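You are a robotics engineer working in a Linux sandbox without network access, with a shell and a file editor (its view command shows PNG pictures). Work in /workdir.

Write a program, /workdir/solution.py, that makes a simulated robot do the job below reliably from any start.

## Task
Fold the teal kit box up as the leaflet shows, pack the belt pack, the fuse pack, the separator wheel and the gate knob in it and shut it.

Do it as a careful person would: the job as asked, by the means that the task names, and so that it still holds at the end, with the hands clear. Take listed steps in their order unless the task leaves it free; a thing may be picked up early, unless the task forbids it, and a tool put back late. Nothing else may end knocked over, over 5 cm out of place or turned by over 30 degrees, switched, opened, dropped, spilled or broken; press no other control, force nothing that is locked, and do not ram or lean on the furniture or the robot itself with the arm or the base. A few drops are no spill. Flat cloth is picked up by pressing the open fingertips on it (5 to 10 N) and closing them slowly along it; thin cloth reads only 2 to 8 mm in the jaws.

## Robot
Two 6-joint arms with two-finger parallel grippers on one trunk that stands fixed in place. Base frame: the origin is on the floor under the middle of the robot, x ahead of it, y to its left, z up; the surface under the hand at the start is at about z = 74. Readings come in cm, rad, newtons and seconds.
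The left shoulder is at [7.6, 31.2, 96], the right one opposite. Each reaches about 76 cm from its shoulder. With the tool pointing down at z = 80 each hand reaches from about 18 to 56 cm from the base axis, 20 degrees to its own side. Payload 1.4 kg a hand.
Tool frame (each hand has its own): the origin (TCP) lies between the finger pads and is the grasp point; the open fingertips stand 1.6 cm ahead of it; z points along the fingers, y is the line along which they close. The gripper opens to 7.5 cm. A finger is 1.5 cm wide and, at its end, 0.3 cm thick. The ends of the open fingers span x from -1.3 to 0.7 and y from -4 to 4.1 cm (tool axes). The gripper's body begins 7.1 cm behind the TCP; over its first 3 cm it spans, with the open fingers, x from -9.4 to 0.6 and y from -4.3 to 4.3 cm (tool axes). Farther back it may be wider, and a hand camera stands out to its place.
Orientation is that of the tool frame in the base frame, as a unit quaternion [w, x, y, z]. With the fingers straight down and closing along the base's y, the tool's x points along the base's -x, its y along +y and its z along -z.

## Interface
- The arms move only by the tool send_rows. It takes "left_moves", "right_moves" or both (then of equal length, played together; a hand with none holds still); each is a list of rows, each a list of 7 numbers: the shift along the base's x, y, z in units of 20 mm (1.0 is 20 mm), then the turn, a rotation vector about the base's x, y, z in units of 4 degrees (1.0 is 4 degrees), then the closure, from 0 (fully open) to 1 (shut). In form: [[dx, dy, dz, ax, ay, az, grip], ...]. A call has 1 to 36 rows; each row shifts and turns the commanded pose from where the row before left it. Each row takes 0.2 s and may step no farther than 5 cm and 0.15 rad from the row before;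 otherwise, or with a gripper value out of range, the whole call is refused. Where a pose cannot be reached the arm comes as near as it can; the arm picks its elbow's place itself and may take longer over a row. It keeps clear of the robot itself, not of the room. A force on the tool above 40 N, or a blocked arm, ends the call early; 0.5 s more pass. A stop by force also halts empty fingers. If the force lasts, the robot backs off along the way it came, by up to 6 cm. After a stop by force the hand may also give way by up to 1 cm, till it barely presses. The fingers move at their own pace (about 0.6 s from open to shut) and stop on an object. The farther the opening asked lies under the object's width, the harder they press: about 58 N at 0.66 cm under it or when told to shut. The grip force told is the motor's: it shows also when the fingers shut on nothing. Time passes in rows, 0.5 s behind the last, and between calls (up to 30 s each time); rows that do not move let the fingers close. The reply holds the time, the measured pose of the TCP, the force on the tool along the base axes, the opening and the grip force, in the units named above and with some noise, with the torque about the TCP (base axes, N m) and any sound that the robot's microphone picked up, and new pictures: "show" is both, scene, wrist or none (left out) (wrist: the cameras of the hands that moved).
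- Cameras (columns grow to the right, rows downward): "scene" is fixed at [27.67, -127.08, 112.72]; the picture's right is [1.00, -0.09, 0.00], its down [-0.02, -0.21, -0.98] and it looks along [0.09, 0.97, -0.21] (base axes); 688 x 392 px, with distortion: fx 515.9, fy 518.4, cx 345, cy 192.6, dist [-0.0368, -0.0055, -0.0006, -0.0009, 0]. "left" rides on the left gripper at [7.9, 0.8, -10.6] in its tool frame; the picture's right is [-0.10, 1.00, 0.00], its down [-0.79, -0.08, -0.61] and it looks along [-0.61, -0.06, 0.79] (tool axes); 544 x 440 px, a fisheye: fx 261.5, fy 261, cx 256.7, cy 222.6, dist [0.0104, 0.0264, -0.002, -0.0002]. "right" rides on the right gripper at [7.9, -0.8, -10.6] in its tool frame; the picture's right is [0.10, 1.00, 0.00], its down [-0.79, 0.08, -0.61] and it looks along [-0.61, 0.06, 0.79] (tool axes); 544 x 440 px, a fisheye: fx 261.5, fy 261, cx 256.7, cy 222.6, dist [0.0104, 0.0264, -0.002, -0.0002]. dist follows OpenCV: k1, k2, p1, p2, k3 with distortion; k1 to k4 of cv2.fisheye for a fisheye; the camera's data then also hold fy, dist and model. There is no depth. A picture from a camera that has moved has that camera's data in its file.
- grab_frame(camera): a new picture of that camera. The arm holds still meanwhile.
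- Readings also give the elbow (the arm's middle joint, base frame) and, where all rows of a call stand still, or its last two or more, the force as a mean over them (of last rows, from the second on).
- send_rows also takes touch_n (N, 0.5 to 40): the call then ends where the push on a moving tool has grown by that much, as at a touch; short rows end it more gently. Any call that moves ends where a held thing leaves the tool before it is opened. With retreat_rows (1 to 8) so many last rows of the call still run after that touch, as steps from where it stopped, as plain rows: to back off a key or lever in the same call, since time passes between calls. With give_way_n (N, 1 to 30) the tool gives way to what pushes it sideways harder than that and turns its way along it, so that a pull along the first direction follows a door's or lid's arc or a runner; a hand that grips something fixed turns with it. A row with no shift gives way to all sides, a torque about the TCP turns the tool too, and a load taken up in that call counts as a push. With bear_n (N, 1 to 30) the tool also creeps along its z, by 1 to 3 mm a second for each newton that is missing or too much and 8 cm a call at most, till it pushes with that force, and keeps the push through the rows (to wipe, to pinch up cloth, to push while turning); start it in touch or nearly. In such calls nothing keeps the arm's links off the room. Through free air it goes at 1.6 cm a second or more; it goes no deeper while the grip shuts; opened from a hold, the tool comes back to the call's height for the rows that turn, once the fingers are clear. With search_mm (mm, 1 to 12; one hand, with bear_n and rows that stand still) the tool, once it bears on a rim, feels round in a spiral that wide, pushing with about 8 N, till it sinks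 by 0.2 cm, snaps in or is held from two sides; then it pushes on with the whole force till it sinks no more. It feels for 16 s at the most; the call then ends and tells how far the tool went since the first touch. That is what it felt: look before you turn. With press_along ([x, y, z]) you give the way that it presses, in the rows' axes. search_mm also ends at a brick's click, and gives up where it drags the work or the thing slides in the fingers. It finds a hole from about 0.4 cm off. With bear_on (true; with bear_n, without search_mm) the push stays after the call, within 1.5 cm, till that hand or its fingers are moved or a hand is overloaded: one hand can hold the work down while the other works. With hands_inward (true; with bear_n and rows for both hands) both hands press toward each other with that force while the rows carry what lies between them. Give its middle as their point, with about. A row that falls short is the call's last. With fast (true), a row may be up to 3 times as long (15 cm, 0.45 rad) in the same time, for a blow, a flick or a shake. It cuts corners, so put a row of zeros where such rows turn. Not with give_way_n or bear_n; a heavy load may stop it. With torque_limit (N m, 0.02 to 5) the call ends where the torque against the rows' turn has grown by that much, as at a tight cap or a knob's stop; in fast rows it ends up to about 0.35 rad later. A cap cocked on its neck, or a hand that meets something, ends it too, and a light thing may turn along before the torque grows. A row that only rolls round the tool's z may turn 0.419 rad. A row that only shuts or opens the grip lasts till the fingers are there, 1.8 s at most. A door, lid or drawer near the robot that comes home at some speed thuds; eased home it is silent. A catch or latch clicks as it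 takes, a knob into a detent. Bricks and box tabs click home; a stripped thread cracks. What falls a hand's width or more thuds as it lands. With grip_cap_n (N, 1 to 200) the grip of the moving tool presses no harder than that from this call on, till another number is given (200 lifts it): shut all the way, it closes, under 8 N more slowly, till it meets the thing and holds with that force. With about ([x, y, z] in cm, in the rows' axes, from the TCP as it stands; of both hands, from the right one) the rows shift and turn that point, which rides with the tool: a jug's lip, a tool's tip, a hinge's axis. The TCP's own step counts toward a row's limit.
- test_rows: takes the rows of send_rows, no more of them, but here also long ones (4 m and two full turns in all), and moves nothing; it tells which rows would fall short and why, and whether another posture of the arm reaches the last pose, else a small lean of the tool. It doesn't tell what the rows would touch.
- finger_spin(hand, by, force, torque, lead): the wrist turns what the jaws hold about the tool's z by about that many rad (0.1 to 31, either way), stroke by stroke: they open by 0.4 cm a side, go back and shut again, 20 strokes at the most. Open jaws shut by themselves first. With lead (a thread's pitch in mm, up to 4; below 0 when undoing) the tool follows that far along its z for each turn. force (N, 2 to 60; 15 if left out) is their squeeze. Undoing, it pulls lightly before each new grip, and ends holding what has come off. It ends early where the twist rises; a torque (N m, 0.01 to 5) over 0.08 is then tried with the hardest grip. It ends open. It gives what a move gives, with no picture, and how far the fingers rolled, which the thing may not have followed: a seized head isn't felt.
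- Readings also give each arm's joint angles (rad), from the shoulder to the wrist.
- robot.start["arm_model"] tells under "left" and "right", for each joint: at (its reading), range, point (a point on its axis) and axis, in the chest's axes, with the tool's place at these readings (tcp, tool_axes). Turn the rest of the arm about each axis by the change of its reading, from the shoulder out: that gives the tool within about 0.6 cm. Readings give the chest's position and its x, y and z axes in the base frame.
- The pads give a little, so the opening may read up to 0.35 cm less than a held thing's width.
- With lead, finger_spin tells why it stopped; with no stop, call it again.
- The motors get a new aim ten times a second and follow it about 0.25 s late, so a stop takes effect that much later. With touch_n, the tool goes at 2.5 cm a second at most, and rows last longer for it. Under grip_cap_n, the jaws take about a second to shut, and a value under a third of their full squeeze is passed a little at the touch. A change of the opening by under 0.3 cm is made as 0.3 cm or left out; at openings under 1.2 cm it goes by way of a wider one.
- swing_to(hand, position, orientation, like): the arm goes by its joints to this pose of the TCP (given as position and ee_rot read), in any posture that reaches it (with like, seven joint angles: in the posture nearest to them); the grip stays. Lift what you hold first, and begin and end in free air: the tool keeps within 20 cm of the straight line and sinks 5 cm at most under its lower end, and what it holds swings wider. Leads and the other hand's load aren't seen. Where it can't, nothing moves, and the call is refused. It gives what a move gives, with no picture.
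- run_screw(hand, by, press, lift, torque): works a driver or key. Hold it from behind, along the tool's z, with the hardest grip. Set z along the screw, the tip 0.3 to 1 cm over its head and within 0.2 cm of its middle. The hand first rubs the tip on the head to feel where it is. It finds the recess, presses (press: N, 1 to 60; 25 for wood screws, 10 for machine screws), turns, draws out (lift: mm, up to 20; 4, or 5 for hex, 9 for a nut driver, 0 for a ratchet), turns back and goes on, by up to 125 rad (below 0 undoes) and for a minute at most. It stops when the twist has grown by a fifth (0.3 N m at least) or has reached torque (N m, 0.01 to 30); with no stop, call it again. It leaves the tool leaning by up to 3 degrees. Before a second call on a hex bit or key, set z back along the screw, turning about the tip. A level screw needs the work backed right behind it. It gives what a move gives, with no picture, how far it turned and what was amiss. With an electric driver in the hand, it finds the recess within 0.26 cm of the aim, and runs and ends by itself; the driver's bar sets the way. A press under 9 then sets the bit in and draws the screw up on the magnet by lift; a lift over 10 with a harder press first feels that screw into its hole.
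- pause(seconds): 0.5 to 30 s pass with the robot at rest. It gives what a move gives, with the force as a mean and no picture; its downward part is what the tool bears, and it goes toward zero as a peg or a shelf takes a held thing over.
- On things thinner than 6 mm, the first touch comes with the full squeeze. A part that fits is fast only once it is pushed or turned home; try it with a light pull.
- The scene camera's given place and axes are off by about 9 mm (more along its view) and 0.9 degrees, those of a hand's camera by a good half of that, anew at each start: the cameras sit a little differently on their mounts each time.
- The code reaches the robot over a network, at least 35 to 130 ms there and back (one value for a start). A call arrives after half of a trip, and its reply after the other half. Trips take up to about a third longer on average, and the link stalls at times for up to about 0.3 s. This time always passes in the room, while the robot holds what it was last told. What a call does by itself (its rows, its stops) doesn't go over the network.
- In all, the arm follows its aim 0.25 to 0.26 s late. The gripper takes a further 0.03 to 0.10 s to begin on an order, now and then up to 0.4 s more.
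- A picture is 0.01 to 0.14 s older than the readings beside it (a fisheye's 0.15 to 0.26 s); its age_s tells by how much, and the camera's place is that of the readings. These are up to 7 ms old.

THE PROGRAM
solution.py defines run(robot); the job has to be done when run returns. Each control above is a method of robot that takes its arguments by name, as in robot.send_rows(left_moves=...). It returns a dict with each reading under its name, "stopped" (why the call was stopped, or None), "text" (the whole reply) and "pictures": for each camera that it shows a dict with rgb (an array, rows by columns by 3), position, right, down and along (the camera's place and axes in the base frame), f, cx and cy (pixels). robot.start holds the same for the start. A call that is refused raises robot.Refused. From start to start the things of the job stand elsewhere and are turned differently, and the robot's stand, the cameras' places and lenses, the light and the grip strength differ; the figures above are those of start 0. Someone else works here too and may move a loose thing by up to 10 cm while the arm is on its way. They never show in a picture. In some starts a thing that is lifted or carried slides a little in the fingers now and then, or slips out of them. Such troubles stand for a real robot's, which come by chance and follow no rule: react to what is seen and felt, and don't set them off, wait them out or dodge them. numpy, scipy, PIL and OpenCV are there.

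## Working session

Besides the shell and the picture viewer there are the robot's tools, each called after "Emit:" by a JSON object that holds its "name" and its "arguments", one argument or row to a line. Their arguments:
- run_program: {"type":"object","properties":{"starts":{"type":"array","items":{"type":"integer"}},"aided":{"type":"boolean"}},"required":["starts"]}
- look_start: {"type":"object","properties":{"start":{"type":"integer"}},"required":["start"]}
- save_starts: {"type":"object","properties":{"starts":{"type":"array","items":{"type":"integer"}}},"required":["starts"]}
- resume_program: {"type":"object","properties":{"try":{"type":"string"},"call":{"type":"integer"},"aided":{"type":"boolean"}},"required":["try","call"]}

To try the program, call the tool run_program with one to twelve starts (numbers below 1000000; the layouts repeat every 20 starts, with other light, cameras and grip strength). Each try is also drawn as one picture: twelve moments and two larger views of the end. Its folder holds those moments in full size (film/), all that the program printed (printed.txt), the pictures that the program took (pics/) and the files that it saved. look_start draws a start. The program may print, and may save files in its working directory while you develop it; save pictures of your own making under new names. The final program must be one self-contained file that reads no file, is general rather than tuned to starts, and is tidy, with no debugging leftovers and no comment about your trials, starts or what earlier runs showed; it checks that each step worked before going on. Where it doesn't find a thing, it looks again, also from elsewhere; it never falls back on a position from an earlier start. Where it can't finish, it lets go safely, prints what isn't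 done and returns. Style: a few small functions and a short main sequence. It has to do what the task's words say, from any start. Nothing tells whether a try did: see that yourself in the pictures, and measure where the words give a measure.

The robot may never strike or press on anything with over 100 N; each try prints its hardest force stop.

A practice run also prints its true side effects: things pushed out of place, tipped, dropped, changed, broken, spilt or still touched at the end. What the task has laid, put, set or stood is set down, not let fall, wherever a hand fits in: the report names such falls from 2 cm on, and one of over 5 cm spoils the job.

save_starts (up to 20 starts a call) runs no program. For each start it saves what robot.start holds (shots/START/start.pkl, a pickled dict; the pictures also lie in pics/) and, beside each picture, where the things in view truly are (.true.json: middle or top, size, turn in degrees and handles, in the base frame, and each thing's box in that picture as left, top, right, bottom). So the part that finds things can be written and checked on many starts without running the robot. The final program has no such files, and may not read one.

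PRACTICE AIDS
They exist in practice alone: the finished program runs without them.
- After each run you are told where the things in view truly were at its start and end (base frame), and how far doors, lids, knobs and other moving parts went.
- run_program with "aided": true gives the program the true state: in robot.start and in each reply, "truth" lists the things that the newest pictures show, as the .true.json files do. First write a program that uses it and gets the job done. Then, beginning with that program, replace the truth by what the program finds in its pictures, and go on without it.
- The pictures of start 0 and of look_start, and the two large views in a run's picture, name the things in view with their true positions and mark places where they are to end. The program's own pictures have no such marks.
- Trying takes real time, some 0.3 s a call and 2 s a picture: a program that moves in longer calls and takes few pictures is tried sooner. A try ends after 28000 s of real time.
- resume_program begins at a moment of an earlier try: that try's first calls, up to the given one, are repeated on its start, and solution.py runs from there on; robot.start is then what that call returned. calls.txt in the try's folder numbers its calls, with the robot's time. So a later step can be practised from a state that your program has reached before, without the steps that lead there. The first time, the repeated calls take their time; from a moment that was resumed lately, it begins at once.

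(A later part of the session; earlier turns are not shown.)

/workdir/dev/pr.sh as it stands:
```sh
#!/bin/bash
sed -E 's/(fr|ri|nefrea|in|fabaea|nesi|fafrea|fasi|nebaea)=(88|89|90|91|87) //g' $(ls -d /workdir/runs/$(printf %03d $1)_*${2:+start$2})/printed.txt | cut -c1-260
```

View /tmp/a.png

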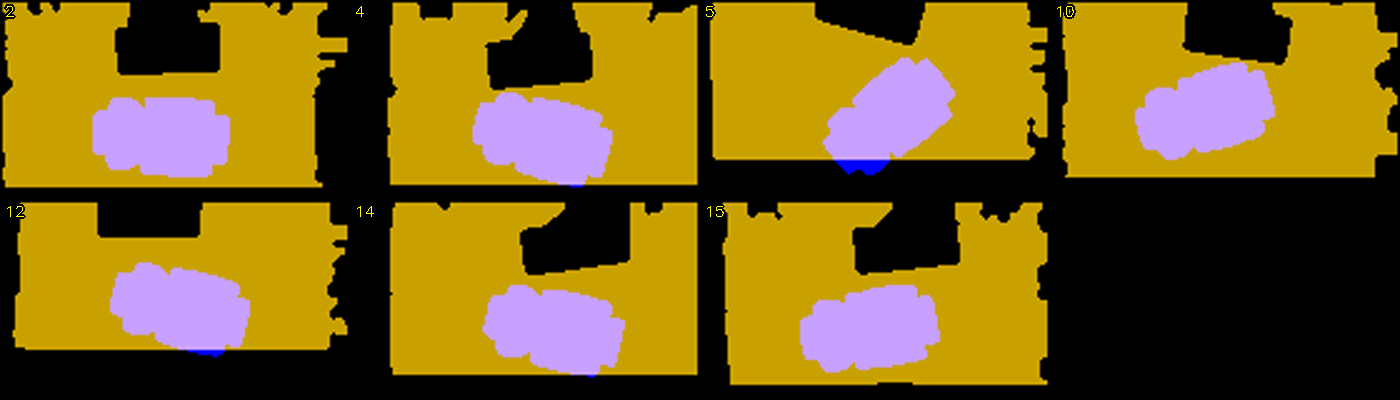

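```bash
cd /workdir/dev; for n in 37 38 40 41 43; do echo "== $n"; ./pr.sh $n | cut -c1-190; done; echo; ./pr.sh 45 | head -14 | cut -c1-190
```

```text
== 37
234 nudge      r [ 9.8 -7.2  3.3] off [-0.2 -0.2 -0.2] tilt [-0.  1.] F [ 8. -1. -2.] | newi=1 nesi=82 fasi=92 ([37.5, -9.1, 74.1], 2.0, 0)
236 nudged     r [11.8 -7.1  7.1] off [ 0.1 -0.1 -0.4] tilt [-0. -0.] F [ 0.  1. -2.] | newi=1 nesi=82 ([37.5, -9.1, 74.1], 2.0, 0)
240 nudge      r [-10.1  -7.    3.6] off [-0.1  0.   0.1] tilt [-0.  1.] F [-9. -2.  7.] | newi=1 nesi=92 ([37.5, -9.1, 74.1], 2.0, 0)
242 nudged     r [-11.5  -6.8   7.4] off [ 0.1  0.2 -0.1] tilt [ 1. -0.] F [ 1.  0. -3.] | newi=1 ([37.5, -9.1, 74.1], 2.0, 0)
MARK nudged 243
246 down       r [ -0.  -20.9  -0.1] off [-0.  -0.   0.2] tilt [0. 0.] F [-3.  0. 16.]
247 edge       r [  0.1 -19.5   0.9] off [ 0.1 -0.  -0.3] tilt [-0. -0.] F [  1. -10.  -4.]
248 lifted     r [  0.1 -17.5   4.5] off [ 0.1  0.1 -0.1] tilt [ 0. -0.] F [  1. -11.   4.] | ri=33 in=19 newi=1 ([37.5, -9.1, 74.1], 2.0, 0)
True
250 ajar       r [ -0.1 -16.5   3.4] off [-0.1 -0.   0.1] tilt [-0.  0.] F [-0.  0.  2.] | ri=13 in=5 newi=1 ([37.5, -9.0, 74.1], 2.0, 0)
MARK ajar 251
256 up2        r [ -0.1 -13.    8.3] off [-0.1  0.3 -0.3] tilt [1. 1.] F [ 1. -3. -1.] | fr=42 ri=29 in=14 newi=1 ([37.5, -9.1, 74.1], 2.0, 0)
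258 up         r [ 0.1 -8.1  9.7] off [0.1 0.4 0. ] tilt [1. 0.] F [-3. -2. -1.] | fr=78 ri=23 in=11 newi=1 ([37.5, -9.1, 74.1], 2.0, 0)
MARK up 260
261 over1      r [ 0.1 -4.1  9. ] off [0.1 1.  0.3] tilt [3. 0.] F [-1. -1.  4.] | ri=37 in=17 newi=1 ([37.5, -9.1, 74.1], 2.0, 0)
263 over2      r [-0.2 -3.   6.9] off [-0.2  0.8  1.3] tilt [3. 1.] F [ 1.  0. 28.] | ri=86 in=6 newi=1 ([37.5, -9.1, 74.1], 2.0, 0)
MARK over 265
   ! 266 ['stopped in row 6 (right hand): the force on the tool passed its limit at 43 N (the readings are from after the stop); the commanded pose is now the me']
266 down1      r [ 0.1 -3.5  6.9] off [0. 0. 0.] tilt [0. 0.] F [ 2. -1. 16.] | ri=86 in=6 newi=1 ([37.5, -9.1, 74.1], 2.0, 0)
   ! 268 ['stopped in row 9 (right hand): the force on the tool passed its limit at 46 N (the readings are from after the stop); the commanded pose is now the me']
268 down2      r [ 0.1 -4.7  6.1] off [0. 0. 0.] tilt [0. 0.] F [ 3. -1. 16.] | ri=93 in=6 newi=1 ([37.5, -9.1, 74.1], 2.0, 0)
MARK down 271
2.78 0.1
== 38
261 over1      r [ 0.1 -4.5  9. ] off [0.1 0.7 0.5] tilt [ 2. -0.] F [-0. -1.  6.] | ri=35 in=17 newi=1 ([37.5, -9.1, 74.1], 2.0, 0)
263 over2      r [ 0.1 -3.4  6. ] off [0.1 0.6 0.4] tilt [ 2. -0.] F [0. 0. 5.] | ri=72 in=17 newi=1 ([37.5, -9.1, 74.1], 2.0, 0)
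MARK over 265
   ! 266 ['stopped in row 6 (right hand): the held thing left the tool; the commanded pose is now the measured one']
266 down1      r [ 0.  -4.9  3.5] off [0. 0. 0.] tilt [0. 0.] F [-0. -1.  3.] | ri=97 in=34 newi=1 ([37.5, -9.1, 74.1], 2.0, 0)
   ! 268 ['stopped in row 4 (right hand): the held thing left the tool; the commanded pose is now the measured one']
268 down2      r [-0.  -5.9  3. ] off [0. 0. 0.] tilt [0. 0.] F [-0.  1.  2.] | ri=97 in=51 newi=1 ([37.5, -9.1, 74.1], 2.0, 0)
MARK down 271
2.56 2.2
== 40
   ! 266 ['stopped in row 8 (right hand): the held thing left the tool; the commanded pose is now the measured one']
267 low        r [-0.5 -5.2  1.6] off [ 0.3 -0.2  0.3] tilt [-0. -1.] F [ 1. -2.  7.] | ri=97 in=54 newi=1 ([37.5, -9.1, 74.1], 2.0, 0)
MARK low 268
3.23 2.0
269 pinch      r [-0.4 -6.   1.6] off [ 0.4 -0.2  0.3] tilt [-1. -1.] F [ 6. -0.  6.] | ri=96 in=64 newi=1 ([37.5, -9.1, 74.1], 2.0, 0)
2.6 2.43 13.5
271 pinch      r [-0.4 -6.   1.6] off [ 0.4 -0.1  0.1] tilt [-0. -1.] F [-1. -2. -1.] | ri=95 in=66 newi=1 ([37.5, -9.1, 74.2], 2.0, 0)
2.2 2.37 13.6
273 pinch      r [-0.4 -6.4  1.8] off [ 0.4  0.  -0. ] tilt [-0. -1.] F [ 5. -1. -2.] | ri=80 in=85 newi=1 ([37.5, -9.0, 74.2], 2.0, 0)
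1.8 1.95 17.0
275 pinch      r [-0.4 -6.8  1.9] off [ 0.4 -0.  -0.1] tilt [-0. -1.] F [ 2. -1. -3.] | ba=1 ri=72 in=99 newi=1 ([37.5, -9.0, 74.2], 2.0, 1)
1.4 1.5 14.4
   ! 277 ['stopped in row 2 (right hand): the held thing left the tool; the commanded pose is now the measured one']
277 pinch      r [-0.5 -7.6  1.9] off [0. 0. 0.] tilt [0. 0.] F [ 1. -0.  1.] | ba=1 ri=72 in=108 newi=1 ([37.5, -9.1, 74.3], 2.0, 1)
0.9 0.93 5.5
279 pinch      r [-0.5 -7.7  2. ] off [ 0.3 -0.1 -0.1] tilt [-1. -1.] F [ 4.  2. -3.] | ba=1 ri=72 in=108 newi=1 ([37.4, -9.1, 74.3], 2.0, 1)
0.5 0.86 36.8
MARK pinched 280
281 push       r [-0.6 -7.6  1.6] off [ 0.2 -0.1  0.1] tilt [-0. -1.] F [-1. -0.  9.] | ri=72 in=108 newi=1 ([37.4, -9.1, 74.1], 2.0, 0)
283 free       r [-0.8 -6.5  7.2] off [ 0.  -0.2 -0.3] tilt [-1. -0.] F [ 0. -1. -4.] | fr=63 ri=54 in=60 newi=1 ([37.4, -9.9, 74.1], 2.0, 0)
MARK locked 289
== 41
281 push       r [-0.6 -7.5  1.6] off [ 0.2 -0.2 -0.2] tilt [-0. -1.] F [-1. -1.  5.] | ri=73 in=108 newi=1 ([37.4, -9.0, 74.2], 2.0, 0)
15 0.86 36.9
283 push       r [-0.6 -7.6  1.5] off [ 0.2 -0.2  0.1] tilt [-1. -1.] F [-1. -2. 17.] | ri=73 in=108 newi=1 ([37.4, -9.0, 74.1], 2.0, 0)
15 0.86 37.2
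285 push       r [-0.7 -7.6  1.4] off [ 0.1 -0.2  0.2] tilt [-1. -1.] F [-1. -1. 27.] | ri=73 in=108 newi=1 ([37.4, -9.0, 74.1], 2.0, 0)
25 0.86 36.8
287 push       r [-0.9 -7.7  1.1] off [-0.1 -0.4  0.1] tilt [-1.  0.] F [-1. -1. 29.] | ri=73 in=107 newi=1 ([37.4, -9.0, 74.1], 2.0, 0)
35 0.86 36.3
MARK pushed 288
289 free       r [-0.6 -6.4  7.3] off [ 0.2 -0.1 -0.2] tilt [-0. -0.] F [ 0. -0. -3.] | ri=75 in=104 newi=1 ([37.4, -9.0, 74.1], 2.0, 0)
MARK locked 295
== 43
   ! 314 ['heard: click, click']
314 press      r [-5.2 -8.3  5.8] off [-0.2  0.1  0.2] tilt [0. 1.] F [-0.  1. 12.] | ri=81 in=98 newi=1 ([37.4, -9.0, 74.2], 2.0, 0)
316 press      r [-5.2 -8.3  5.8] off [-0.2  0.1  0.2] tilt [0. 1.] F [-2.  1. 16.] | ri=82 in=98 newi=1 ([37.4, -9.0, 74.2], 2.0, 0)
318 press      r [-5.2 -8.3  5.7] off [-0.2  0.1  0.1] tilt [0. 1.] F [-3. -0. 21.] | ri=86 in=93 newi=1 ([37.4, -9.0, 74.2], 2.0, 0)
320 press      r [-5.3 -8.2  5.6] off [-0.3  0.2 -0. ] tilt [0. 1.] F [-1. -1. 27.] | newi=1 ([37.4, -9.0, 74.2], 2.0, 0)
322 free       r [-5.1 -8.3  8.6] off [-0.1  0.1 -0.2] tilt [0. 0.] F [ 0.  0. -3.] | newi=1 ([37.4, -9.0, 74.1], 2.0, 0)
326 press      r [ 4.8 -8.3  5.7] off [-0.2  0.1  0.1] tilt [0. 1.] F [3. 1. 9.] | newi=1 ([37.4, -9.0, 74.1], 2.0, 0)
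328 press      r [ 4.8 -8.4  5.6] off [-0.2  0.   0. ] tilt [0. 1.] F [-5. -1. 12.] | newi=1 ([37.4, -9.0, 74.2], 2.0, 0)
330 press      r [ 4.7 -8.4  5.6] off [-0.3  0.  -0. ] tilt [0. 1.] F [ 2.  1. 22.] | newi=1 ([37.4, -9.0, 74.2], 2.0, 0)
332 press      r [ 4.6 -8.3  5.4] off [-0.4  0.1 -0.2] tilt [0. 1.] F [ 1. -1. 25.] | newi=1 ([37.4, -9.0, 74.2], 2.0, 0)
334 free       r [ 5.  -8.3  8.6] off [-0.   0.1 -0.2] tilt [1. 0.] F [ 3.  1. -2.] | newi=1 ([37.4, -8.9, 74.1], 2.0, 0)
MARK locked 339

386 held       l [ 1.6 27.8 -0.3] off [ 0.1  0.3 -0.2] tilt [ 1. -0.] F [ 1. -1. 20.]
388 down       r [-15.5  22.2   0. ] off [-0.3 -0.3  0.4] tilt [-0.  1.] F [ 0. -4. 12.]
389 edge       r [-13.3  22.3   0.7] off [ 0.5 -0.2 -0.3] tilt [-1. -1.] F [-4.  6. -3.]
390 lifted     r [-11.4  22.1   3.5] off [ 0.4 -0.4 -0.3] tilt [-1. -1.] F [-11.  -4.   1.] | fawi=103 newi=46 ([40.2, -10.4, 74.1], 2.0, 0)
396 over       r [-7.5 22.9  2.9] off [-0.9  0.4 -0.1] tilt [1. 3.] F [-4.  2.  0.] | fawi=103 newi=108 ([40.3, -10.4, 74.2], 2.0, 0)
398 over       r [-6.3 22.9  3.1] off [0.3 0.4 0.1] tilt [ 1. -0.] F [-6. -1. -0.] | fawi=103 newi=130 ([40.3, -10.4, 74.2], 2.0, 0)
401 bent       r [-5.3 22.8  1.4] off [0.6 0.3 0. ] tilt [ 1. -1.] F [-2. -0.  4.] | fawi=103 newi=161 ([40.3, -10.4, 74.2], 2.0, 0)
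404 near wing  t 808 box [ 40.58 -10.55   1.4 ] true ([40.3, -10.4, 74.2], 2.0, 0) | fr 90/88~1 ri 90/89~1 in 90/90~1 fl 0/1~1 nesi 89/93~0 newi 96/103~1 nefrea 90/90~1 nebaea 87/87~1 fasi 8
MARK near 409
414 held       r [-0.3 17.7 -0.2] off [-0.3 -0.3 -0.1] tilt [-1.  0.] F [ 1. -1. 20.]
417 down       l [-0.3 34.9 -0.5] off [-0.3  0.1 -0.1] tilt [ 0. -1.] F [ 3. -1. 14.]
418 edge       l [-0.2 33.3  0.2] off [-0.2 -0.2 -0.4] tilt [-0. -0.] F [-2.  9. -3.]
419 lifted     l [-0.2 31.5  3.3] off [-0.2 -0.2 -0. ] tilt [-1. -0.] F [4. 9. 5.] | fawi=103 newi=96 fl=50 ([40.3, -10.5, 74.2], 2.0, 0)
425 over       l [-0.3 26.3  2.6] off [-0.3 -0.4  0.1] tilt [-1. -0.] F [-2.  4.  3.] | fawi=103 newi=96 fl=132 ([40.3, -10.5, 74.2], 2.0, 0)
```

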